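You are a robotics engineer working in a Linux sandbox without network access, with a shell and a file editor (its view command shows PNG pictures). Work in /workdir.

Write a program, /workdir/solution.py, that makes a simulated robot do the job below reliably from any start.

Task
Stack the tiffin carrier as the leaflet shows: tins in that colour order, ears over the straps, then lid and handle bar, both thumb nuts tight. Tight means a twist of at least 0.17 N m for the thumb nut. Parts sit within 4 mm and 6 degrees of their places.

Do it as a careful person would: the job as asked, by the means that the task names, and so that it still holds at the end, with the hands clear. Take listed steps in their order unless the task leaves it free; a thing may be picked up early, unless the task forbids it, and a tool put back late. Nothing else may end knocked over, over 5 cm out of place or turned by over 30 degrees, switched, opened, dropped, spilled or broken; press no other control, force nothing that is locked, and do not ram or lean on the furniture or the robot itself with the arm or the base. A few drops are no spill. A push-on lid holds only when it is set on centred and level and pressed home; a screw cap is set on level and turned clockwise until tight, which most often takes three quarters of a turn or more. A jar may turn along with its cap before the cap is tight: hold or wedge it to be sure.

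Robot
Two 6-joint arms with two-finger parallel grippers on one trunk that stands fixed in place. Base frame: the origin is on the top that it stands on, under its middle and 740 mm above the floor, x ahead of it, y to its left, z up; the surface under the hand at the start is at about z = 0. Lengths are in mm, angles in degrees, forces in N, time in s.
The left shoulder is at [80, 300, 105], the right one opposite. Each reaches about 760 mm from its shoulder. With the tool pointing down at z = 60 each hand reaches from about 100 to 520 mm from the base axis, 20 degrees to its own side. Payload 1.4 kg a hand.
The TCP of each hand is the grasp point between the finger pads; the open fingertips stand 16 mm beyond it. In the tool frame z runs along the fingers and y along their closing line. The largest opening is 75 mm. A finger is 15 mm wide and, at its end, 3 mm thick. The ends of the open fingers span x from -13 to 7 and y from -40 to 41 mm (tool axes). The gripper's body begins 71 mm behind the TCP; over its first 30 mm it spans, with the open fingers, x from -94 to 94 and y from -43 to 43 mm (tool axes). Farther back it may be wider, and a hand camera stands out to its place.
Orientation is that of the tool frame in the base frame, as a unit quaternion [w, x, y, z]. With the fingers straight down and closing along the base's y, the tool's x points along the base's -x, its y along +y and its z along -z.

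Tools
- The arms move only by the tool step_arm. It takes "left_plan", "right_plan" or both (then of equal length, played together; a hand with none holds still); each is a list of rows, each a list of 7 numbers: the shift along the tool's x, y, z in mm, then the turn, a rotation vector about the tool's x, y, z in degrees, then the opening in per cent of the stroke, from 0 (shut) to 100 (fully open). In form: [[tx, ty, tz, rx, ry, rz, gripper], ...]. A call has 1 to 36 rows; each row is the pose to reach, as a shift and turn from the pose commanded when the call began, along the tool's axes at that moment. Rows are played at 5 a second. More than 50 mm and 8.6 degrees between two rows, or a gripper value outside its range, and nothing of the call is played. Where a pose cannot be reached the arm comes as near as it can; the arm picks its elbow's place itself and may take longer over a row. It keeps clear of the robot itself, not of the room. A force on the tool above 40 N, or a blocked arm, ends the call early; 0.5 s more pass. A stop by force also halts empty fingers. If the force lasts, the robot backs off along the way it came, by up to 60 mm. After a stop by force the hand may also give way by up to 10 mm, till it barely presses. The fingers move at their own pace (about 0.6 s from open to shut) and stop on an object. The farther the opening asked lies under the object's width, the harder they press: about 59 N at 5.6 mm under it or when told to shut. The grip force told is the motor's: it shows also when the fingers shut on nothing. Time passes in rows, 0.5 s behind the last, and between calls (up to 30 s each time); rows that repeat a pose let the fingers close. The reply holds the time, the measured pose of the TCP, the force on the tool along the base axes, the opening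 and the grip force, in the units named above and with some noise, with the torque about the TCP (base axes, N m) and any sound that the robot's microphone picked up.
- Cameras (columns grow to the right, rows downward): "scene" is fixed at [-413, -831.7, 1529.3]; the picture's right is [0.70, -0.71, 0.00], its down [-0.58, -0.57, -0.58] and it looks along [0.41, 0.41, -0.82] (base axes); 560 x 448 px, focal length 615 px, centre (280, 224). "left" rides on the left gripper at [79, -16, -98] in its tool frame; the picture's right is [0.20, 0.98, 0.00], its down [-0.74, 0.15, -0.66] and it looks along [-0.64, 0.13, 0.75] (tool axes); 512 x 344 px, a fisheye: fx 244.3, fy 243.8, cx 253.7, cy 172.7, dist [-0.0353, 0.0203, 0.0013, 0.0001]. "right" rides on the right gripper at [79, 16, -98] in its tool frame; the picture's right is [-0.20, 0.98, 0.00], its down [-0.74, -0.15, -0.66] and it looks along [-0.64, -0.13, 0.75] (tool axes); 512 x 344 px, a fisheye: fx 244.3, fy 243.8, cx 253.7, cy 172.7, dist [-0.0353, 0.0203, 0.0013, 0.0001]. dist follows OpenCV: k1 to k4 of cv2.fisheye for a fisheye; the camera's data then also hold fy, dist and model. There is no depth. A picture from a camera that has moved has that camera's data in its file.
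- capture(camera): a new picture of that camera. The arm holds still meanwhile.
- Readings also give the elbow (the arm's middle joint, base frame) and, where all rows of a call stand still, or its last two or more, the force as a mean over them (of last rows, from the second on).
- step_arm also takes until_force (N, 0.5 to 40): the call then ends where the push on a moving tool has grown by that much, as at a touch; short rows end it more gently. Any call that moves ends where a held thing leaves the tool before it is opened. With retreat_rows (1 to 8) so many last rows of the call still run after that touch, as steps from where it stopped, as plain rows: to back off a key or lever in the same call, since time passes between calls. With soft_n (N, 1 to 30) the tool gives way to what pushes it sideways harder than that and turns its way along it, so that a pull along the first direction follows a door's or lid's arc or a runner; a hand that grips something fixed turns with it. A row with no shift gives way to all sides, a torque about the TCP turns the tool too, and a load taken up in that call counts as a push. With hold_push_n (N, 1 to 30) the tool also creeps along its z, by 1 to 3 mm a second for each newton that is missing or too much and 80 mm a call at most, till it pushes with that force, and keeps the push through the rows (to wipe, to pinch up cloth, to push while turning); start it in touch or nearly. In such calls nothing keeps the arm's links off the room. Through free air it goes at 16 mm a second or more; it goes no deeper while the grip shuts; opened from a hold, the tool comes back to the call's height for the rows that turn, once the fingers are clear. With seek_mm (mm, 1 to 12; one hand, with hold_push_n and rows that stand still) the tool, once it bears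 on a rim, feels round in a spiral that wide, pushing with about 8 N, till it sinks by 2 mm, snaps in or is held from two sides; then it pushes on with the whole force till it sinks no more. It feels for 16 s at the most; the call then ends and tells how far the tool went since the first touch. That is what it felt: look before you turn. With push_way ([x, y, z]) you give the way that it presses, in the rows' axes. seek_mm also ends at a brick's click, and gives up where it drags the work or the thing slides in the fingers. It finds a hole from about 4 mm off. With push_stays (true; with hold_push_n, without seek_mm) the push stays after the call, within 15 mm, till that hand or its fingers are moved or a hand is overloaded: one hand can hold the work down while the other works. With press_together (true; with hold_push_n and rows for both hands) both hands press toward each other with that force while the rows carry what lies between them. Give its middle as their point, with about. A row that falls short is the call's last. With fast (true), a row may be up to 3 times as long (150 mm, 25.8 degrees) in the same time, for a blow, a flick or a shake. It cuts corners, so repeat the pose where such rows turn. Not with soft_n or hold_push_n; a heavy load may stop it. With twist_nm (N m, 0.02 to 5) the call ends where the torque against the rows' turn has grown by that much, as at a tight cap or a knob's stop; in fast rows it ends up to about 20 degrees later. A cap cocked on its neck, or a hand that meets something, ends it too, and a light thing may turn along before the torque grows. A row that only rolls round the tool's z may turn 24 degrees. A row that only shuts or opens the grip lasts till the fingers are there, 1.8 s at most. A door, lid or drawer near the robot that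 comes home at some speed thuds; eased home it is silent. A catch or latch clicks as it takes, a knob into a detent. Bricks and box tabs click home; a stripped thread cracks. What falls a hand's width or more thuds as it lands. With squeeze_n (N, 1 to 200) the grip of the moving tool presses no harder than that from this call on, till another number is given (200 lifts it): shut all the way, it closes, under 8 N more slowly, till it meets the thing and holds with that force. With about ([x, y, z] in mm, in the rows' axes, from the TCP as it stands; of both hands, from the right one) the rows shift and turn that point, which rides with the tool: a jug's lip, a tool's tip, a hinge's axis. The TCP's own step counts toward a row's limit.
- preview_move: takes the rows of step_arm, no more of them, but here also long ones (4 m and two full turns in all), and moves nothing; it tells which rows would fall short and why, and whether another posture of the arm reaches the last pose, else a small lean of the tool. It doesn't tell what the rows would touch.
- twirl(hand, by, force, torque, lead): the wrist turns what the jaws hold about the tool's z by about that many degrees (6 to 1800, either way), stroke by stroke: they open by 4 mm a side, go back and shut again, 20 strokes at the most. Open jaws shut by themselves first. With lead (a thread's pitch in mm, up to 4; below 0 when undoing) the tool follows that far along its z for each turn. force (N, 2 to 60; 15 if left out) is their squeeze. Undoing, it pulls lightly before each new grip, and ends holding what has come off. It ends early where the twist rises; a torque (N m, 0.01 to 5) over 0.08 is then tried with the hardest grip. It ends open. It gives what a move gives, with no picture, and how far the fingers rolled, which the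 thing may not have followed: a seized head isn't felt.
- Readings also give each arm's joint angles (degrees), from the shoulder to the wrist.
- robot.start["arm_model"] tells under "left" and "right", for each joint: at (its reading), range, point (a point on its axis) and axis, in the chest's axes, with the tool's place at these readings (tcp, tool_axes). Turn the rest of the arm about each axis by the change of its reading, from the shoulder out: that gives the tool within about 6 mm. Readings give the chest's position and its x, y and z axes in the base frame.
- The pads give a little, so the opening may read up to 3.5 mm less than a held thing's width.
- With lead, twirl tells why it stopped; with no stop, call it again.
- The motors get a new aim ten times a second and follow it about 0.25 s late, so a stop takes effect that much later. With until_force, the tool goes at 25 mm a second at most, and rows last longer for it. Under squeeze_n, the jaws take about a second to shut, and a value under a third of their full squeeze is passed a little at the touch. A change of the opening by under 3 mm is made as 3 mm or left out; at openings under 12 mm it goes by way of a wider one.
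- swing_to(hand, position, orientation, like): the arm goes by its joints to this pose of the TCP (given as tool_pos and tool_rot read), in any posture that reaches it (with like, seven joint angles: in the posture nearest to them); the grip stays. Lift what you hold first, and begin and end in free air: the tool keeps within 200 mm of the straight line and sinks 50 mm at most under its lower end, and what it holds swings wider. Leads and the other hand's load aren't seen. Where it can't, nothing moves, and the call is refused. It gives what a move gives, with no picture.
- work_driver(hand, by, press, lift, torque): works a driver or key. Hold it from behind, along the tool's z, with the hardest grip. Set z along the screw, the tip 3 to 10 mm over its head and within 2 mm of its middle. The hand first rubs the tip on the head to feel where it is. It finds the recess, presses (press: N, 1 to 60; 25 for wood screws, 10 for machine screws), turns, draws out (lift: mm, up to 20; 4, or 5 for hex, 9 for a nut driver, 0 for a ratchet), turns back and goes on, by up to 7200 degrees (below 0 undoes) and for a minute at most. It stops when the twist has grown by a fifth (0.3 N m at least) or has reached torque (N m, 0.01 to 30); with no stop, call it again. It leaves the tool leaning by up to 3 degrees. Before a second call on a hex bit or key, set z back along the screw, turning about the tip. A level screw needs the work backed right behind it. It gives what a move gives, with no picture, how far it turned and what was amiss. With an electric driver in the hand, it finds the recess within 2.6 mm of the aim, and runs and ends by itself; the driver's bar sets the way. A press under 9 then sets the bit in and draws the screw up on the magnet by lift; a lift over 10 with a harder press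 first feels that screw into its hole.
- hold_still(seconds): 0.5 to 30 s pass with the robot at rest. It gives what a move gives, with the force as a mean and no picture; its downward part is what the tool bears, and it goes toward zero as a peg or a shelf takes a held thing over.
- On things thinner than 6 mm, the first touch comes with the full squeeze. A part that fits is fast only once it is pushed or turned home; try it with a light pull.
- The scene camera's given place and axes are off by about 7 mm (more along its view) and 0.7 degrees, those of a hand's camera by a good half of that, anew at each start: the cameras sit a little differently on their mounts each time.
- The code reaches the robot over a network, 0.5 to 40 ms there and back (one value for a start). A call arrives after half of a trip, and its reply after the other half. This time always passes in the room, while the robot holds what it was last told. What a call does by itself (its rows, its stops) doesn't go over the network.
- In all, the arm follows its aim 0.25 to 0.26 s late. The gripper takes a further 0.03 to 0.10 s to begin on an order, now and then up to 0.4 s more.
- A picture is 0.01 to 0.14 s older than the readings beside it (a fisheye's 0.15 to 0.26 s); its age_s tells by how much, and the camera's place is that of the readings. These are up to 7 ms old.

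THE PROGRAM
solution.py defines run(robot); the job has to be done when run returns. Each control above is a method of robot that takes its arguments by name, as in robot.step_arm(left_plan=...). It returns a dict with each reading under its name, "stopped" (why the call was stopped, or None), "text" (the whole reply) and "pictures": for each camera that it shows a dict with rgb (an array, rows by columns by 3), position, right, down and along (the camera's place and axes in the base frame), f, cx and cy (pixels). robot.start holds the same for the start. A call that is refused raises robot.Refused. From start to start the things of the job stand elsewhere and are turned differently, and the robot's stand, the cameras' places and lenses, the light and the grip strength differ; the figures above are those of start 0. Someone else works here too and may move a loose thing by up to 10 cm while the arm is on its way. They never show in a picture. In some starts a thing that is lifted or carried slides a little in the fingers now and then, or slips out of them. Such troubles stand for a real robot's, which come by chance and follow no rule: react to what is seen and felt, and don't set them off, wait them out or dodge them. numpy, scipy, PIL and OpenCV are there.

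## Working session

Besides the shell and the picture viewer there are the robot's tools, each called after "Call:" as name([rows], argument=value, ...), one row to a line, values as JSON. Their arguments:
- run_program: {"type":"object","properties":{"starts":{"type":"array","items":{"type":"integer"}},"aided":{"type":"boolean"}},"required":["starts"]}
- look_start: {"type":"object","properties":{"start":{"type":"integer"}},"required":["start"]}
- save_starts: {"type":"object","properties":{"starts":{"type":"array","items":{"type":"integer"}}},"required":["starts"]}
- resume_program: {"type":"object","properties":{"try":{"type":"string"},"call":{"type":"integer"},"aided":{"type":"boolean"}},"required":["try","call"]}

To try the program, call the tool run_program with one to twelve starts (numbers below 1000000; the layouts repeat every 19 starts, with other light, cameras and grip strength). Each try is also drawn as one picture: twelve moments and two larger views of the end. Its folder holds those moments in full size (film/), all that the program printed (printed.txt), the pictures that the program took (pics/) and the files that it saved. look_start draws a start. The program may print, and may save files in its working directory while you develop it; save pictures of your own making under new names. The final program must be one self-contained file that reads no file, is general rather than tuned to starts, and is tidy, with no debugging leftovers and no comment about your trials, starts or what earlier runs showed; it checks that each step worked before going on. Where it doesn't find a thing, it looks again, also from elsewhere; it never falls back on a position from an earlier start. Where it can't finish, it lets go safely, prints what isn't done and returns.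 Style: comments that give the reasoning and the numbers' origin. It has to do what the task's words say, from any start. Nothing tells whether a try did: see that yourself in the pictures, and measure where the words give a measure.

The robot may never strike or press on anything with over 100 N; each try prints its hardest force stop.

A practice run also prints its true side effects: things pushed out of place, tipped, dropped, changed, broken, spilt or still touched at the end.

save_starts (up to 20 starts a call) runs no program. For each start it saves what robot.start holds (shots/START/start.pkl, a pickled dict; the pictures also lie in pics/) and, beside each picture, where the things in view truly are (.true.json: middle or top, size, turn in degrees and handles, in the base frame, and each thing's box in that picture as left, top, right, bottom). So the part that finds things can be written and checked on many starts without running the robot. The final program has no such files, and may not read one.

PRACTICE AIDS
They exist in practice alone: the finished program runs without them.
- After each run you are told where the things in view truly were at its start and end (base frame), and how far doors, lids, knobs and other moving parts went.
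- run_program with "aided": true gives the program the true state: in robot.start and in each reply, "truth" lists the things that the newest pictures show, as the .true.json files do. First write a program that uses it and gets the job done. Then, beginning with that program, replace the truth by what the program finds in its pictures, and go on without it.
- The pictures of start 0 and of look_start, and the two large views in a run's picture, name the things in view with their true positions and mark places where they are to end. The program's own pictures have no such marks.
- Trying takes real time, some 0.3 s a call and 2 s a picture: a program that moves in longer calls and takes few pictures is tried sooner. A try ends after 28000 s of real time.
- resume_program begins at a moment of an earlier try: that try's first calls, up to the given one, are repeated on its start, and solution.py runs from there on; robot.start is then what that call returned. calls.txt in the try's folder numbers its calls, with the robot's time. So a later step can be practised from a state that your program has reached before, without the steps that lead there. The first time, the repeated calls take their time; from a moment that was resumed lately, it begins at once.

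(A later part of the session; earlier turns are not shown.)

Call:
run_program(starts=[2,3,4,6,7,8,10,11,13,16,17,18], aided=true)

```text
start 2: the program ran to its end; ended at 2598 s after 2528 calls; force stops 0; side effects: none; picture: runs/026_start2/film.png
truly, at the start (base frame, mm): tiffin carrier frame middle [343.0, -36.0, 86.0], turned 44.0 degrees; tiffin tin middle [419.0, -298.0, 31.0], turned 91.0 degrees; tiffin tin middle [240.0, 159.0, 31.0], turned 96.0 degrees; tiffin tin middle [429.0, 168.0, 31.0], turned -88.0 degrees; tiffin lid middle [235.0, -243.0, 22.0], turned 78.0 degrees; handle bar middle [350.0, 281.0, 30.0], turned 2.0 degrees; thumb nut middle [451.0, 333.0, 15.0], turned 166.0 degrees; thumb nut middle [311.0, 347.0, 15.0], turned 179.0 degrees; parts board middle [337.0, -257.0, 4.0], turned -92.0 degrees; parts board middle [352.0, 226.0, 4.0], turned -88.0 degrees; face towel middle [451.0, -458.0, 24.0], its own corners [[440.0, -392.0, 18.0], [481.0, -469.0, 3.0], [481.0, -397.0, 22.0], [351.0, -553.0, 4.0]], 24% lying open; tiffin carrier leaflet middle [636.0, -43.0, 133.0], turned -90.0 degrees; gift napkin middle [461.0, -628.0, 18.0], its own corners [[406.0, -704.0, 25.0], [506.0, -669.0, 2.0], [506.0, -670.0, 20.0], [362.0, -624.0, 5.0]], 22% lying open; ribbon spool middle [677.0, -595.0, 15.0], turned 90.0 degrees
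truly, at the end (base frame, mm): tiffin carrier frame middle [366.0, -69.0, 86.0], turned 56.0 degrees; tiffin tin middle [366.0, -69.0, 31.0], turned -125.0 degrees; tiffin tin middle [366.0, -70.0, 72.0], turned 56.0 degrees; tiffin tin middle [367.0, -70.0, 113.0], turned -124.0 degrees; tiffin lid middle [366.0, -72.0, 143.0], turned 95.0 degrees; handle bar middle [367.0, -69.0, 179.0], turned 56.0 degrees; thumb nut middle [405.0, -13.0, 170.0], turned 44.0 degrees; thumb nut middle [328.0, -126.0, 170.0], turned 42.0 degrees; face towel middle [451.0, -458.0, 24.0], its own corners [[440.0, -392.0, 18.0], [481.0, -469.0, 3.0], [481.0, -397.0, 22.0], [351.0, -553.0, 4.0]], 24% lying open; parts board middle [352.0, 226.0, 4.0], turned -88.0 degrees; gift napkin middle [461.0, -628.0, 18.0], its own corners [[406.0, -704.0, 25.0], [506.0, -669.0, 2.0], [506.0, -670.0, 20.0], [362.0, -624.0, 5.0]], 22% lying open; parts board middle [337.0, -257.0, 4.0], turned -92.0 degrees
Setback: the frame isn't where it was.
Setback: the tin doesn't go on.
Setback: the thumb nut isn't where it was.
Setback: the thumb nut isn't to be seen on its stud.
Setback: the thumb nut isn't to be seen on its stud.
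Setback: the thumb nut isn't to be seen on its stud.
left: []

start 3: the program ran to its end; ended at 1340 s after 1315 calls; force stops 0; side effects: none; picture: runs/026_start3/film.png
truly, at the start (base frame, mm): tiffin carrier frame middle [404.0, -134.0, 86.0], turned -159.0 degrees; tiffin tin middle [410.0, -384.0, 31.0], turned 92.0 degrees; tiffin tin middle [251.0, 63.0, 31.0], turned -180.0 degrees; tiffin tin middle [411.0, 49.0, 31.0], turned -91.0 degrees; tiffin lid middle [232.0, -312.0, 22.0], turned 95.0 degrees; handle bar middle [339.0, 166.0, 30.0], turned -1.0 degrees; thumb nut middle [364.0, 258.0, 11.0], turned -27.0 degrees; thumb nut middle [430.0, 207.0, 15.0], turned -3.0 degrees; parts board middle [346.0, -338.0, 4.0], turned -90.0 degrees; parts board middle [338.0, 111.0, 4.0], turned -91.0 degrees; face towel middle [451.0, -558.0, 24.0], its own corners [[440.0, -492.0, 18.0], [481.0, -569.0, 3.0], [481.0, -497.0, 22.0], [351.0, -653.0, 4.0]], 24% lying open; tiffin carrier leaflet middle [626.0, -95.0, 133.0], turned -90.0 degrees
truly, at the end (base frame, mm): tiffin carrier frame middle [403.0, -134.0, 86.0], turned -161.0 degrees; tiffin tin middle [403.0, -134.0, 31.0], turned -161.0 degrees; tiffin tin middle [403.0, -134.0, 72.0], turned -161.0 degrees; tiffin tin middle [403.0, -134.0, 113.0], turned -160.0 degrees; tiffin lid middle [402.0, -135.0, 143.0], turned 164.0 degrees; handle bar middle [403.0, -134.0, 179.0], turned 19.0 degrees; thumb nut middle [364.0, 258.0, 11.0], turned -27.0 degrees; thumb nut middle [467.0, -111.0, 171.0], turned -87.0 degrees; parts board middle [346.0, -338.0, 4.0], turned -90.0 degrees; face towel middle [451.0, -558.0, 24.0], its own corners [[440.0, -492.0, 18.0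], [481.0, -569.0, 3.0], [481.0, -497.0, 22.0], [351.0, -653.0, 4.0]], 24% lying open; parts board middle [338.0, 111.0, 4.0], turned -91.0 degrees; gift napkin middle [461.0, -728.0, 18.0], its own corners [[406.0, -804.0, 25.0], [506.0, -769.0, 2.0], [506.0, -770.0, 20.0], [362.0, -724.0, 5.0]], 22% lying open
Setback: the tin doesn't go on.
Setback: the thumb nut isn't to be seen in the hand.
Setback: the thumb nut isn't to be seen on its stud.
Setback: the thumb nut isn't to be seen on its stud.
Setback: the thumb nut isn't to be seen on its stud.
Setback: the thumb nut isn't to be seen on its stud.
Setback: the thumb nut isn't to be seen on its stud.
Setback: the thumb nut isn't to be seen on its stud.
left: ['screw on the first nut']

start 4: the program ran to its end; ended at 1250 s after 860 calls; force stops 0; side effects: none; picture: runs/026_start4/film.png
truly, at the start (base frame, mm): tiffin carrier frame middle [308.0, -139.0, 86.0], turned -14.0 degrees; tiffin tin middle [431.0, -347.0, 31.0], turned -96.0 degrees; tiffin tin middle [242.0, 62.0, 31.0], turned -91.0 degrees; tiffin tin middle [392.0, 60.0, 31.0], turned -91.0 degrees; tiffin lid middle [251.0, -359.0, 22.0], turned -41.0 degrees; handle bar middle [405.0, 250.0, 30.0], turned 84.0 degrees; thumb nut middle [317.0, 275.0, 12.0], turned -174.0 degrees; thumb nut middle [327.0, 199.0, 15.0], turned 72.0 degrees; parts board middle [357.0, -340.0, 4.0], turned -96.0 degrees; parts board middle [317.0, 121.0, 4.0], turned -91.0 degrees; tiffin carrier leaflet middle [634.0, -167.0, 133.0], turned -91.0 degrees; face towel middle [451.0, -558.0, 24.0], its own corners [[440.0, -492.0, 18.0], [481.0, -569.0, 3.0], [481.0, -497.0, 22.0], [351.0, -653.0, 4.0]], 24% lying open; ribbon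 spool middle [667.0, 485.0, 15.0], turned 90.0 degrees
truly, at the end (base frame, mm): tiffin carrier frame middle [305.0, -137.0, 86.0], turned -16.0 degrees; tiffin tin middle [305.0, -137.0, 31.0], turned -16.0 degrees; tiffin tin middle [305.0, -137.0, 72.0], turned 164.0 degrees; tiffin tin middle [304.0, -137.0, 113.0], turned 164.0 degrees; tiffin lid middle [304.0, -138.0, 143.0], turned 25.0 degrees; handle bar middle [305.0, -137.0, 179.0], turned -16.0 degrees; thumb nut middle [239.0, -118.0, 170.0], turned -48.0 degrees; thumb nut middle [370.0, -156.0, 170.0], turned -37.0 degrees; parts board middle [357.0, -340.0, 4.0], turned -96.0 degrees; face towel middle [451.0, -558.0, 24.0], its own corners [[440.0, -492.0, 18.0], [481.0, -569.0, 3.0], [481.0, -497.0, 22.0], [351.0, -653.0, 4.0]], 24% lying open; parts board middle [317.0, 121.0, 4.0], turned -91.0 degrees; gift napkin middle [461.0, -728.0, 18.0], its own corners [[406.0, -804.0, 25.0], [506.0, -769.0, 2.0], [506.0, -770.0, 20.0], [362.0, -724.0, 5.0]], 22% lying open
left: []

start 6: the program ran to its end; ended at 1284 s after 885 calls; force stops 0; side effects: none; picture: runs/026_start6/film.png
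truly, at the start (base frame, mm): tiffin carrier frame middle [295.0, -204.0, 86.0], turned -80.0 degrees; tiffin tin middle [393.0, -406.0, 31.0], turned -90.0 degrees; tiffin tin middle [232.0, 3.0, 31.0], turned -88.0 degrees; tiffin tin middle [377.0, -9.0, 31.0], turned 88.0 degrees; tiffin lid middle [187.0, -431.0, 22.0], turned 56.0 degrees; handle bar middle [267.0, 122.0, 30.0], turned 4.0 degrees; thumb nut middle [409.0, 179.0, 15.0], turned -96.0 degrees; thumb nut middle [308.0, 214.0, 11.0], turned -64.0 degrees; parts board middle [318.0, -407.0, 4.0], turned -90.0 degrees; tiffin carrier leaflet middle [577.0, -195.0, 133.0], turned -90.0 degrees; parts board middle [304.0, 66.0, 4.0], turned -88.0 degrees; ribbon spool middle [617.0, 435.0, 15.0], turned 90.0 degrees; face towel middle [401.0, -608.0, 24.0], its own corners [[390.0, -542.0, 18.0], [431.0, -619.0, 3.0], [431.0, -547.0, 22.0], [301.0, -703.0, 4.0]], 24% lying open
truly, at the end (base frame, mm): tiffin carrier frame middle [294.0, -212.0, 86.0], turned -96.0 degrees; tiffin tin middle [295.0, -212.0, 31.0], turned -96.0 degrees; tiffin tin middle [295.0, -213.0, 72.0], turned -96.0 degrees; tiffin tin middle [294.0, -213.0, 113.0], turned 84.0 degrees; tiffin lid middle [293.0, -214.0, 143.0], turned 151.0 degrees; handle bar middle [295.0, -211.0, 179.0], turned -96.0 degrees; thumb nut middle [287.0, -280.0, 170.0], turned -136.0 degrees; thumb nut middle [301.0, -144.0, 170.0], turned 117.0 degrees; parts board middle [318.0, -407.0, 4.0], turned -90.0 degrees; face towel middle [401.0, -608.0, 24.0], its own corners [[390.0, -542.0, 18.0], [431.0, -619.0, 3.0], [431.0, -547.0, 22.0], [301.0, -703.0, 4.0]], 24% lying open; ribbon spool middle [617.0, 435.0, 15.0], turned 90.0 degrees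; parts board middle [304.0, 66.0, 4.0], turned -88.0 degrees; gift napkin middle [411.0, -778.0, 18.0], its own corners [[356.0, -854.0, 25.0], [456.0, -819.0, 2.0], [456.0, -820.0, 20.0], [312.0, -774.0, 5.0]], 22% lying open
Setback: the thumb nut isn't to be seen on its stud.
left: []

start 7: the program ran to its end; ended at 1420 s after 1328 calls; force stops 0; side effects: tin pink is still touched; picture: runs/026_start7/film.png
truly, at the start (base frame, mm): tiffin carrier frame middle [413.0, -200.0, 86.0], turned 6.0 degrees; tiffin tin middle [400.0, -440.0, 31.0], turned 14.0 degrees; tiffin tin middle [253.0, 5.0, 31.0], turned -93.0 degrees; tiffin tin middle [403.0, -3.0, 31.0], turned -93.0 degrees; tiffin lid middle [223.0, -422.0, 22.0], turned 21.0 degrees; handle bar middle [335.0, 116.0, 30.0], turned -3.0 degrees; thumb nut middle [468.0, 201.0, 11.0], turned -140.0 degrees; thumb nut middle [489.0, 115.0, 10.0], turned -88.0 degrees; parts board middle [336.0, -385.0, 4.0], turned -85.0 degrees; tiffin carrier leaflet middle [619.0, -196.0, 133.0], turned -88.0 degrees; parts board middle [331.0, 61.0, 4.0], turned -93.0 degrees; ribbon spool middle [667.0, 435.0, 15.0], turned 90.0 degrees; face towel middle [451.0, -608.0, 24.0], its own corners [[440.0, -542.0, 18.0], [481.0, -619.0, 3.0], [481.0, -547.0, 22.0], [351.0, -703.0, 4.0]], 24% lying open
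truly, at the end (base frame, mm): tiffin carrier frame middle [277.0, -516.0, 96.0], turned -71.0 degrees; tiffin tin middle [273.0, -509.0, 41.0], turned -71.0 degrees; tiffin tin middle [277.0, -515.0, 81.0], turned 109.0 degrees; tiffin tin middle [256.0, -520.0, 272.0], turned 152.0 degrees; tiffin lid middle [223.0, -423.0, 23.0], turned 20.0 degrees; handle bar middle [335.0, 116.0, 30.0], turned -3.0 degrees; thumb nut middle [468.0, 201.0, 11.0], turned -139.0 degrees; thumb nut middle [489.0, 115.0, 10.0], turned -89.0 degrees; parts board middle [336.0, -389.0, 4.0], turned -86.0 degrees; tiffin carrier leaflet middle [619.0, -196.0, 133.0], turned -88.0 degrees; parts board middle [331.0, 61.0, 4.0], turned -93.0 degrees; face towel middle [451.0, -608.0, 24.0], its own corners [[440.0, -542.0, 18.0], [481.0, -619.0, 3.0], [481.0, -547.0, 22.0], [351.0, -703.0, 4.0]], 24% lying open
Setback: the tin isn't to be seen in the hand.
Setback: the tin doesn't go on.
Setback: the tin doesn't go on.
Setback: the tin isn't to be seen in the hand.
Setback: the frame is nowhere to be seen.
Setback: the frame is nowhere to be seen.
Setback: the frame is nowhere to be seen.
Setback: the frame is nowhere to be seen.
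Setback: the frame is nowhere to be seen.
Setback: the frame is nowhere to be seen.
Setback: the frame is nowhere to be seen.
Setback: the frame is nowhere to be seen.
Setback: the frame is nowhere to be seen.
Setback: the frame is nowhere to be seen.
left: ['stack the third tin']

start 8: the program ran to its end; ended at 2279 s after 2004 calls; force stops 0; side effects: none; picture: runs/026_start8/film.png
truly, at the start (base frame, mm): tiffin carrier frame middle [339.0, -55.0, 86.0], turned 7.0 degrees; tiffin tin middle [431.0, -259.0, 31.0], turned 84.0 degrees; tiffin tin middle [271.0, 158.0, 31.0], turned -94.0 degrees; tiffin tin middle [420.0, 148.0, 31.0], turned -94.0 degrees; tiffin lid middle [265.0, -263.0, 22.0], turned -85.0 degrees; handle bar middle [343.0, 291.0, 30.0], turned -165.0 degrees; thumb nut middle [474.0, 293.0, 15.0], turned -139.0 degrees; thumb nut middle [387.0, 359.0, 10.0], turned 24.0 degrees; parts board middle [340.0, -257.0, 4.0], turned -85.0 degrees; parts board middle [350.0, 213.0, 4.0], turned -94.0 degrees; face towel middle [451.0, -458.0, 24.0], its own corners [[440.0, -392.0, 18.0], [481.0, -469.0, 3.0], [481.0, -397.0, 22.0], [351.0, -553.0, 4.0]], 24% lying open; tiffin carrier leaflet middle [623.0, -82.0, 133.0], turned -91.0 degrees; gift napkin middle [461.0, -628.0, 18.0], its own corners [[406.0, -704.0, 25.0], [506.0, -669.0, 2.0], [506.0, -670.0, 20.0], [362.0, -624.0, 5.0]], 22% lying open; ribbon spool middle [667.0, 585.0, 15.0], turned 90.0 degrees
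truly, at the end (base frame, mm): tiffin carrier frame middle [332.0, -70.0, 86.0], turned 2.0 degrees; tiffin tin middle [332.0, -71.0, 31.0], turned -178.0 degrees; tiffin tin middle [332.0, -70.0, 72.0], turned -178.0 degrees; tiffin tin middle [331.0, -71.0, 113.0], turned -178.0 degrees; tiffin lid middle [330.0, -71.0, 143.0], turned -16.0 degrees; handle bar middle [332.0, -69.0, 179.0], turned -178.0 degrees; thumb nut middle [400.0, -68.0, 170.0], turned 98.0 degrees; thumb nut middle [263.0, -73.0, 170.0], turned -168.0 degrees; face towel middle [451.0, -458.0, 24.0], its own corners [[440.0, -392.0, 18.0], [481.0, -469.0, 3.0], [481.0, -397.0, 22.0], [351.0, -553.0, 4.0]], 24% lying open; parts board middle [350.0, 213.0, 4.0], turned -94.0 degrees; parts board middle [340.0, -257.0, 4.0], turned -85.0 degrees; gift napkin middle [461.0, -628.0, 18.0], its own corners [[406.0, -704.0, 25.0], [506.0, -669.0, 2.0], [506.0, -670.0, 20.0], [362.0, -624.0, 5.0]], 22% lying open
Setback: the tin isn't to be seen in the hand.
Setback: the right arm stopped (stopped in row 5 (right hand): the held thing left the tool; the commanded pose is now the measured one).
Setback: the tin isn't to be seen in the hand.
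Setback: the frame isn't where it was.
Setback: the right arm stopped (stopped in row 4 (right hand): the held thing left the tool; the commanded pose is now the measured one).
Setback: the tin doesn't go on.
Setback: the tin doesn't go on.
Setback: a straight move lies beyond the arm's reach.
Setback: the thumb nut isn't where it was.
left: []

start 10: the program ran to its end; ended at 2118 s after 2397 calls; force stops 0; side effects: none; picture: runs/026_start10/film.png
truly, at the start (base frame, mm): tiffin carrier frame middle [382.0, -47.0, 86.0], turned 27.0 degrees; tiffin tin middle [426.0, -251.0, 31.0], turned -91.0 degrees; tiffin tin middle [236.0, 154.0, 31.0], turned 26.0 degrees; tiffin tin middle [427.0, 150.0, 31.0], turned -90.0 degrees; tiffin lid middle [249.0, -242.0, 22.0], turned 179.0 degrees; handle bar middle [352.0, 265.0, 30.0], turned 0.0 degrees; thumb nut middle [307.0, 322.0, 15.0], turned 90.0 degrees; thumb nut middle [486.0, 317.0, 15.0], turned -117.0 degrees; parts board middle [351.0, -249.0, 4.0], turned -91.0 degrees; parts board middle [352.0, 210.0, 4.0], turned -90.0 degrees; face towel middle [451.0, -458.0, 24.0], its own corners [[440.0, -392.0, 18.0], [481.0, -469.0, 3.0], [481.0, -397.0, 22.0], [351.0, -553.0, 4.0]], 24% lying open; tiffin carrier leaflet middle [631.0, -64.0, 133.0], turned -88.0 degrees; gift napkin middle [461.0, -628.0, 18.0], its own corners [[406.0, -704.0, 25.0], [506.0, -669.0, 2.0], [506.0, -670.0, 20.0], [362.0, -624.0, 5.0]], 22% lying open; ribbon spool middle [677.0, -595.0, 15.0], turned 90.0 degrees
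truly, at the end (base frame, mm): tiffin carrier frame middle [387.0, -42.0, 86.0], turned 25.0 degrees; tiffin tin middle [387.0, -41.0, 31.0], turned 25.0 degrees; tiffin tin middle [388.0, -42.0, 72.0], turned 25.0 degrees; tiffin tin middle [388.0, -42.0, 113.0], turned -154.0 degrees; tiffin lid middle [387.0, -42.0, 143.0], turned -142.0 degrees; handle bar middle [387.0, -42.0, 179.0], turned 25.0 degrees; thumb nut middle [244.0, 151.0, 15.0], turned 37.0 degrees; thumb nut middle [486.0, 317.0, 15.0], turned -117.0 degrees; face towel middle [451.0, -458.0, 24.0], its own corners [[440.0, -392.0, 18.0], [481.0, -469.0, 3.0], [481.0, -397.0, 22.0], [351.0, -553.0, 4.0]], 24% lying open; parts board middle [352.0, 210.0, 4.0], turned -90.0 degrees; gift napkin middle [461.0, -628.0, 18.0], its own corners [[406.0, -704.0, 25.0], [506.0, -669.0, 2.0], [506.0, -670.0, 20.0], [362.0, -624.0, 5.0]], 22% lying open; parts board middle [351.0, -249.0, 4.0], turned -91.0 degrees
Setback: the tin doesn't go on.
Setback: the thumb nut doesn't go on.
Setback: the thumb nut isn't to be seen in the hand.
Setback: the thumb nut doesn't go on.
Setback: the thumb nut doesn't go on.
Setback: the thumb nut isn't to be seen in the hand.
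Setback: the thumb nut isn't to be seen in the hand.
Setback: the thumb nut isn't to be seen in the hand.
left: ['screw on the first nut']

start 11: the program ran to its end; ended at 1197 s after 802 calls; force stops 0; side effects: none; picture: runs/026_start11/film.png
truly, at the start (base frame, mm): tiffin carrier frame middle [359.0, -141.0, 86.0], turned 111.0 degrees; tiffin tin middle [386.0, -350.0, 31.0], turned -88.0 degrees; tiffin tin middle [227.0, 50.0, 31.0], turned -90.0 degrees; tiffin tin middle [377.0, 50.0, 31.0], turned -90.0 degrees; tiffin lid middle [223.0, -345.0, 22.0], turned -170.0 degrees; handle bar middle [302.0, 165.0, 30.0], turned 0.0 degrees; thumb nut middle [283.0, 259.0, 9.0], turned -89.0 degrees; thumb nut middle [278.0, 215.0, 15.0], turned -148.0 degrees; parts board middle [311.0, -353.0, 4.0], turned -88.0 degrees; parts board middle [302.0, 110.0, 4.0], turned -90.0 degrees; tiffin carrier leaflet middle [582.0, -120.0, 133.0], turned -89.0 degrees; face towel middle [401.0, -558.0, 24.0], its own corners [[390.0, -492.0, 18.0], [431.0, -569.0, 3.0], [431.0, -497.0, 22.0], [301.0, -653.0, 4.0]], 24% lying open; ribbon spool middle [617.0, 485.0, 15.0], turned 90.0 degrees; gift napkin middle [411.0, -728.0, 18.0], its own corners [[356.0, -804.0, 25.0], [456.0, -769.0, 2.0], [456.0, -770.0, 20.0], [312.0, -724.0, 5.0]], 22% lying open
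truly, at the end (base frame, mm): tiffin carrier frame middle [358.0, -142.0, 86.0], turned 110.0 degrees; tiffin tin middle [359.0, -142.0, 31.0], turned -69.0 degrees; tiffin tin middle [359.0, -142.0, 72.0], turned -70.0 degrees; tiffin tin middle [358.0, -142.0, 113.0], turned -69.0 degrees; tiffin lid middle [359.0, -143.0, 143.0], turned -113.0 degrees; handle bar middle [359.0, -141.0, 179.0], turned -70.0 degrees; thumb nut middle [335.0, -77.0, 170.0], turned 121.0 degrees; thumb nut middle [382.0, -206.0, 170.0], turned -176.0 degrees; face towel middle [401.0, -558.0, 24.0], its own corners [[390.0, -492.0, 18.0], [431.0, -569.0, 3.0], [431.0, -497.0, 22.0], [301.0, -653.0, 4.0]], 24% lying open; parts board middle [311.0, -353.0, 4.0], turned -88.0 degrees; parts board middle [302.0, 110.0, 4.0], turned -90.0 degrees; gift napkin middle [411.0, -728.0, 18.0], its own corners [[356.0, -804.0, 25.0], [456.0, -769.0, 2.0], [456.0, -770.0, 20.0], [312.0, -724.0, 5.0]], 22% lying open; ribbon spool middle [617.0, 485.0, 15.0], turned 90.0 degrees
Setback: the right arm stopped (stopped in row 5 (right hand): the held thing left the tool; the commanded pose is now the measured one).
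left: []

start 13: the program ran to its end; ended at 4088 s after 4247 calls; force stops 0; side effects: none; picture: runs/026_start13/film.png
truly, at the start (base frame, mm): tiffin carrier frame middle [318.0, -148.0, 86.0], turned 22.0 degrees; tiffin tin middle [391.0, -351.0, 31.0], turned -89.0 degrees; tiffin tin middle [175.0, 76.0, 31.0], turned 173.0 degrees; tiffin tin middle [355.0, 64.0, 31.0], turned -95.0 degrees; tiffin lid middle [194.0, -352.0, 22.0], turned -168.0 degrees; handle bar middle [290.0, 185.0, 30.0], turned -5.0 degrees; thumb nut middle [335.0, 223.0, 15.0], turned 131.0 degrees; thumb nut middle [398.0, 274.0, 12.0], turned 180.0 degrees; parts board middle [316.0, -352.0, 4.0], turned -89.0 degrees; tiffin carrier leaflet middle [583.0, -166.0, 133.0], turned -89.0 degrees; parts board middle [285.0, 131.0, 4.0], turned -95.0 degrees; face towel middle [401.0, -558.0, 24.0], its own corners [[390.0, -492.0, 18.0], [431.0, -569.0, 3.0], [431.0, -497.0, 22.0], [301.0, -653.0, 4.0]], 24% lying open; gift napkin middle [411.0, -728.0, 18.0], its own corners [[356.0, -804.0, 25.0], [456.0, -769.0, 2.0], [456.0, -770.0, 20.0], [312.0, -724.0, 5.0]], 22% lying open
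truly, at the end (base frame, mm): tiffin carrier frame middle [396.0, -129.0, 86.0], turned 2.0 degrees; tiffin tin middle [395.0, -129.0, 31.0], turned 2.0 degrees; tiffin tin middle [396.0, -129.0, 72.0], turned -178.0 degrees; tiffin tin middle [396.0, -129.0, 113.0], turned -179.0 degrees; tiffin lid middle [397.0, -129.0, 143.0], turned -72.0 degrees; handle bar middle [395.0, -129.0, 179.0], turned 1.0 degrees; thumb nut middle [464.0, -127.0, 170.0], turned 27.0 degrees; thumb nut middle [327.0, -131.0, 170.0], turned -143.0 degrees; face towel middle [401.0, -558.0, 24.0], its own corners [[390.0, -492.0, 18.0], [431.0, -569.0, 3.0], [431.0, -497.0, 22.0], [301.0, -653.0, 4.0]], 24% lying open; parts board middle [316.0, -352.0, 4.0], turned -89.0 degrees; parts board middle [285.0, 131.0, 4.0], turned -95.0 degrees; gift napkin middle [411.0, -728.0, 18.0], its own corners [[356.0, -804.0, 25.0], [456.0, -769.0, 2.0], [456.0, -770.0, 20.0], [312.0, -724.0, 5.0]], 22% lying open
Setback: the tin doesn't go on.
Setback: the tin doesn't go on.
Setback: the tin doesn't go on.
Setback: the tin doesn't go on.
Setback: the tin doesn't go on.
Setback: the tin doesn't go on.
Setback: a straight move lies beyond the arm's reach.
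left: []

start 16: the program ran to its end; ended at 2655 s after 2601 calls; force stops 0; side effects: none; picture: runs/026_start16/film.png
truly, at the start (base frame, mm): tiffin carrier frame middle [297.0, -145.0, 86.0], turned 34.0 degrees; tiffin tin middle [420.0, -362.0, 31.0], turned -93.0 degrees; tiffin tin middle [256.0, 69.0, 31.0], turned 3.0 degrees; tiffin tin middle [428.0, 52.0, 31.0], turned -90.0 degrees; tiffin lid middle [225.0, -376.0, 22.0], turned 25.0 degrees; handle bar middle [353.0, 168.0, 30.0], turned 0.0 degrees; thumb nut middle [309.0, 225.0, 15.0], turned 90.0 degrees; thumb nut middle [473.0, 209.0, 15.0], turned 85.0 degrees; parts board middle [345.0, -359.0, 4.0], turned -93.0 degrees; parts board middle [353.0, 113.0, 4.0], turned -90.0 degrees; tiffin carrier leaflet middle [624.0, -155.0, 133.0], turned -93.0 degrees; face towel middle [451.0, -558.0, 24.0], its own corners [[440.0, -492.0, 18.0], [481.0, -569.0, 3.0], [481.0, -497.0, 22.0], [351.0, -653.0, 4.0]], 24% lying open
truly, at the end (base frame, mm): tiffin carrier frame middle [300.0, -116.0, 86.0], turned 14.0 degrees; tiffin tin middle [301.0, -115.0, 31.0], turned 14.0 degrees; tiffin tin middle [301.0, -115.0, 72.0], turned 14.0 degrees; tiffin tin middle [300.0, -115.0, 113.0], turned -166.0 degrees; tiffin lid middle [299.0, -115.0, 143.0], turned 128.0 degrees; handle bar middle [301.0, -116.0, 179.0], turned 14.0 degrees; thumb nut middle [367.0, -100.0, 170.0], turned 0.0 degrees; thumb nut middle [233.0, -132.0, 170.0], turned -19.0 degrees; parts board middle [346.0, -359.0, 4.0], turned -93.0 degrees; face towel middle [451.0, -558.0, 24.0], its own corners [[440.0, -492.0, 18.0], [481.0, -569.0, 3.0], [481.0, -497.0, 22.0], [351.0, -653.0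, 4.0]], 24% lying open; parts board middle [353.0, 113.0, 4.0], turned -90.0 degrees; gift napkin middle [461.0, -728.0, 18.0], its own corners [[406.0, -804.0, 25.0], [506.0, -769.0, 2.0], [506.0, -770.0, 20.0], [362.0, -724.0, 5.0]], 22% lying open
Setback: the frame isn't where it was.
Setback: the frame isn't where it was.
Setback: the frame isn't where it was.
Setback: the frame isn't where it was.
Setback: the tin doesn't go on.
Setback: the right arm stopped (stopped in row 4 (right hand): the held thing left the tool; the commanded pose is now the measured one).
Setback: the thumb nut isn't to be seen in the hand.
left: []

start 17: the program ran to its end; ended at 1249 s after 857 calls; force stops 0; side effects: none; picture: runs/026_start17/film.png
truly, at the start (base frame, mm): tiffin carrier frame middle [353.0, -159.0, 86.0], turned -89.0 degrees; tiffin tin middle [420.0, -365.0, 31.0], turned -96.0 degrees; tiffin tin middle [275.0, 62.0, 31.0], turned -95.0 degrees; tiffin tin middle [426.0, 32.0, 31.0], turned -83.0 degrees; tiffin lid middle [236.0, -372.0, 22.0], turned 51.0 degrees; handle bar middle [371.0, 184.0, 30.0], turned 177.0 degrees; thumb nut middle [344.0, 264.0, 11.0], turned -18.0 degrees; thumb nut middle [388.0, 242.0, 15.0], turned -26.0 degrees; parts board middle [345.0, -357.0, 4.0], turned -96.0 degrees; parts board middle [355.0, 115.0, 4.0], turned -95.0 degrees; tiffin carrier leaflet middle [633.0, -139.0, 133.0], turned -91.0 degrees; face towel middle [451.0, -558.0, 24.0], its own corners [[440.0, -492.0, 18.0], [481.0, -569.0, 3.0], [481.0, -497.0, 22.0], [351.0, -653.0, 4.0]], 24% lying open; ribbon spool middle [667.0, 485.0, 15.0], turned 90.0 degrees
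truly, at the end (base frame, mm): tiffin carrier frame middle [274.0, -95.0, 86.0], turned 177.0 degrees; tiffin tin middle [273.0, -96.0, 31.0], turned 177.0 degrees; tiffin tin middle [273.0, -96.0, 72.0], turned 177.0 degrees; tiffin tin middle [274.0, -95.0, 113.0], turned 177.0 degrees; tiffin lid middle [274.0, -95.0, 143.0], turned 139.0 degrees; handle bar middle [275.0, -95.0, 179.0], turned 177.0 degrees; thumb nut middle [206.0, -92.0, 170.0], turned 150.0 degrees; thumb nut middle [343.0, -99.0, 170.0], turned -158.0 degrees; parts board middle [345.0, -357.0, 4.0], turned -96.0 degrees; face towel middle [451.0, -558.0, 24.0], its own corners [[440.0, -492.0, 18.0], [481.0, -569.0, 3.0], [481.0, -497.0, 22.0], [351.0, -653.0, 4.0]], 24% lying open; parts board middle [355.0, 115.0, 4.0], turned -95.0 degrees; gift napkin middle [461.0, -728.0, 18.0], its own corners [[406.0, -804.0, 25.0], [506.0, -769.0, 2.0], [506.0, -770.0, 20.0], [362.0, -724.0, 5.0]], 22% lying open
Setback: the tin isn't where it was.
left: []

start 18: the program ran to its end; ended at 140 s after 60 calls; force stops 0; side effects: none; picture: runs/026_start18/film.png
truly, at the start (base frame, mm): tiffin carrier frame middle [274.0, -149.0, 86.0], turned 103.0 degrees; tiffin tin middle [377.0, -345.0, 31.0], turned -90.0 degrees; tiffin tin middle [189.0, 66.0, 31.0], turned -95.0 degrees; tiffin tin middle [357.0, 37.0, 31.0], turned 86.0 degrees; tiffin lid middle [213.0, -390.0, 22.0], turned 38.0 degrees; handle bar middle [274.0, 174.0, 30.0], turned -5.0 degrees; thumb nut middle [370.0, 235.0, 15.0], turned -79.0 degrees; thumb nut middle [259.0, 268.0, 11.0], turned -165.0 degrees; parts board middle [302.0, -345.0, 4.0], turned -90.0 degrees; tiffin carrier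 leaflet middle [577.0, -145.0, 133.0], turned -90.0 degrees; parts board middle [269.0, 119.0, 4.0], turned -95.0 degrees; face towel middle [401.0, -558.0, 24.0], its own corners [[390.0, -492.0, 18.0], [431.0, -569.0, 3.0], [431.0, -497.0, 22.0], [301.0, -653.0, 4.0]], 24% lying open; ribbon spool middle [617.0, 485.0, 15.0], turned 90.0 degrees; gift napkin middle [411.0, -728.0, 18.0], its own corners [[356.0, -804.0, 25.0], [456.0, -769.0, 2.0], [456.0, -770.0, 20.0], [312.0, -724.0, 5.0]], 22% lying open
truly, at the end (base frame, mm): tiffin carrier frame middle [274.0, -149.0, 86.0], turned 103.0 degrees; tiffin tin middle [377.0, -345.0, 31.0], turned -90.0 degrees; tiffin tin middle [189.0, 66.0, 31.0], turned -95.0 degrees; tiffin tin middle [357.0, 37.0, 31.0], turned 86.0 degrees; tiffin lid middle [213.0, -390.0, 22.0], turned 38.0 degrees; handle bar middle [274.0, 174.0, 30.0], turned -5.0 degrees; thumb nut middle [370.0, 235.0, 15.0], turned -79.0 degrees; thumb nut middle [259.0, 268.0, 11.0], turned -165.0 degrees; face towel middle [401.0, -558.0, 24.0], its own corners [[390.0, -492.0, 18.0], [431.0, -569.0, 3.0], [431.0, -497.0, 22.0], [301.0, -653.0, 4.0]], 24% lying open; parts board middle [302.0, -345.0, 4.0], turned -90.0 degrees; parts board middle [269.0, 119.0, 4.0], turned -95.0 degrees; gift napkin middle [411.0, -728.0, 18.0], its own corners [[356.0, -804.0, 25.0], [456.0, -769.0, 2.0], [456.0, -770.0, 20.0], [312.0, -724.0, 5.0]], 22% lying open; ribbon spool middle [617.0, 485.0, 15.0], turned 90.0 degrees
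Setback: the frame is nowhere to be seen.
Setback: a straight move lies beyond the arm's reach.
Setback: a straight move lies beyond the arm's reach.
Setback: a straight move lies beyond the arm's reach.
Setback: a straight move lies beyond the arm's reach.
Setback: a straight move lies beyond the arm's reach.
Setback: a straight move lies beyond the arm's reach.
left: ['find the parts']
```

```bash
cd /workdir; ls; ls runs | tail -30; wc -l src/*.py
```

```text
__pycache__
dev
pics
runs
shots
solution.py
src
start0
013_start0
013_start3
013_start7
014_start3
015_start3
016_start3
017_start3
018_start3
019_start3
020_start3
021_start3
022_start3
023_start3
024_start0
024_start1
024_start14
024_start5
025_start5
026_start10
026_start11
026_start13
026_start16
026_start17
026_start18
026_start2
026_start3
026_start4
026_start6
026_start7
026_start8
   204 src/a_core.py
   330 src/b_shapes.py
   131 src/c_view.py
   194 src/d_find.py
   288 src/e_arm.py
   271 src/f_world.py
   136 src/g_plan.py
   208 src/h_hand.py
   171 src/i_nut.py
   267 src/j_job.py
  2200 total
```

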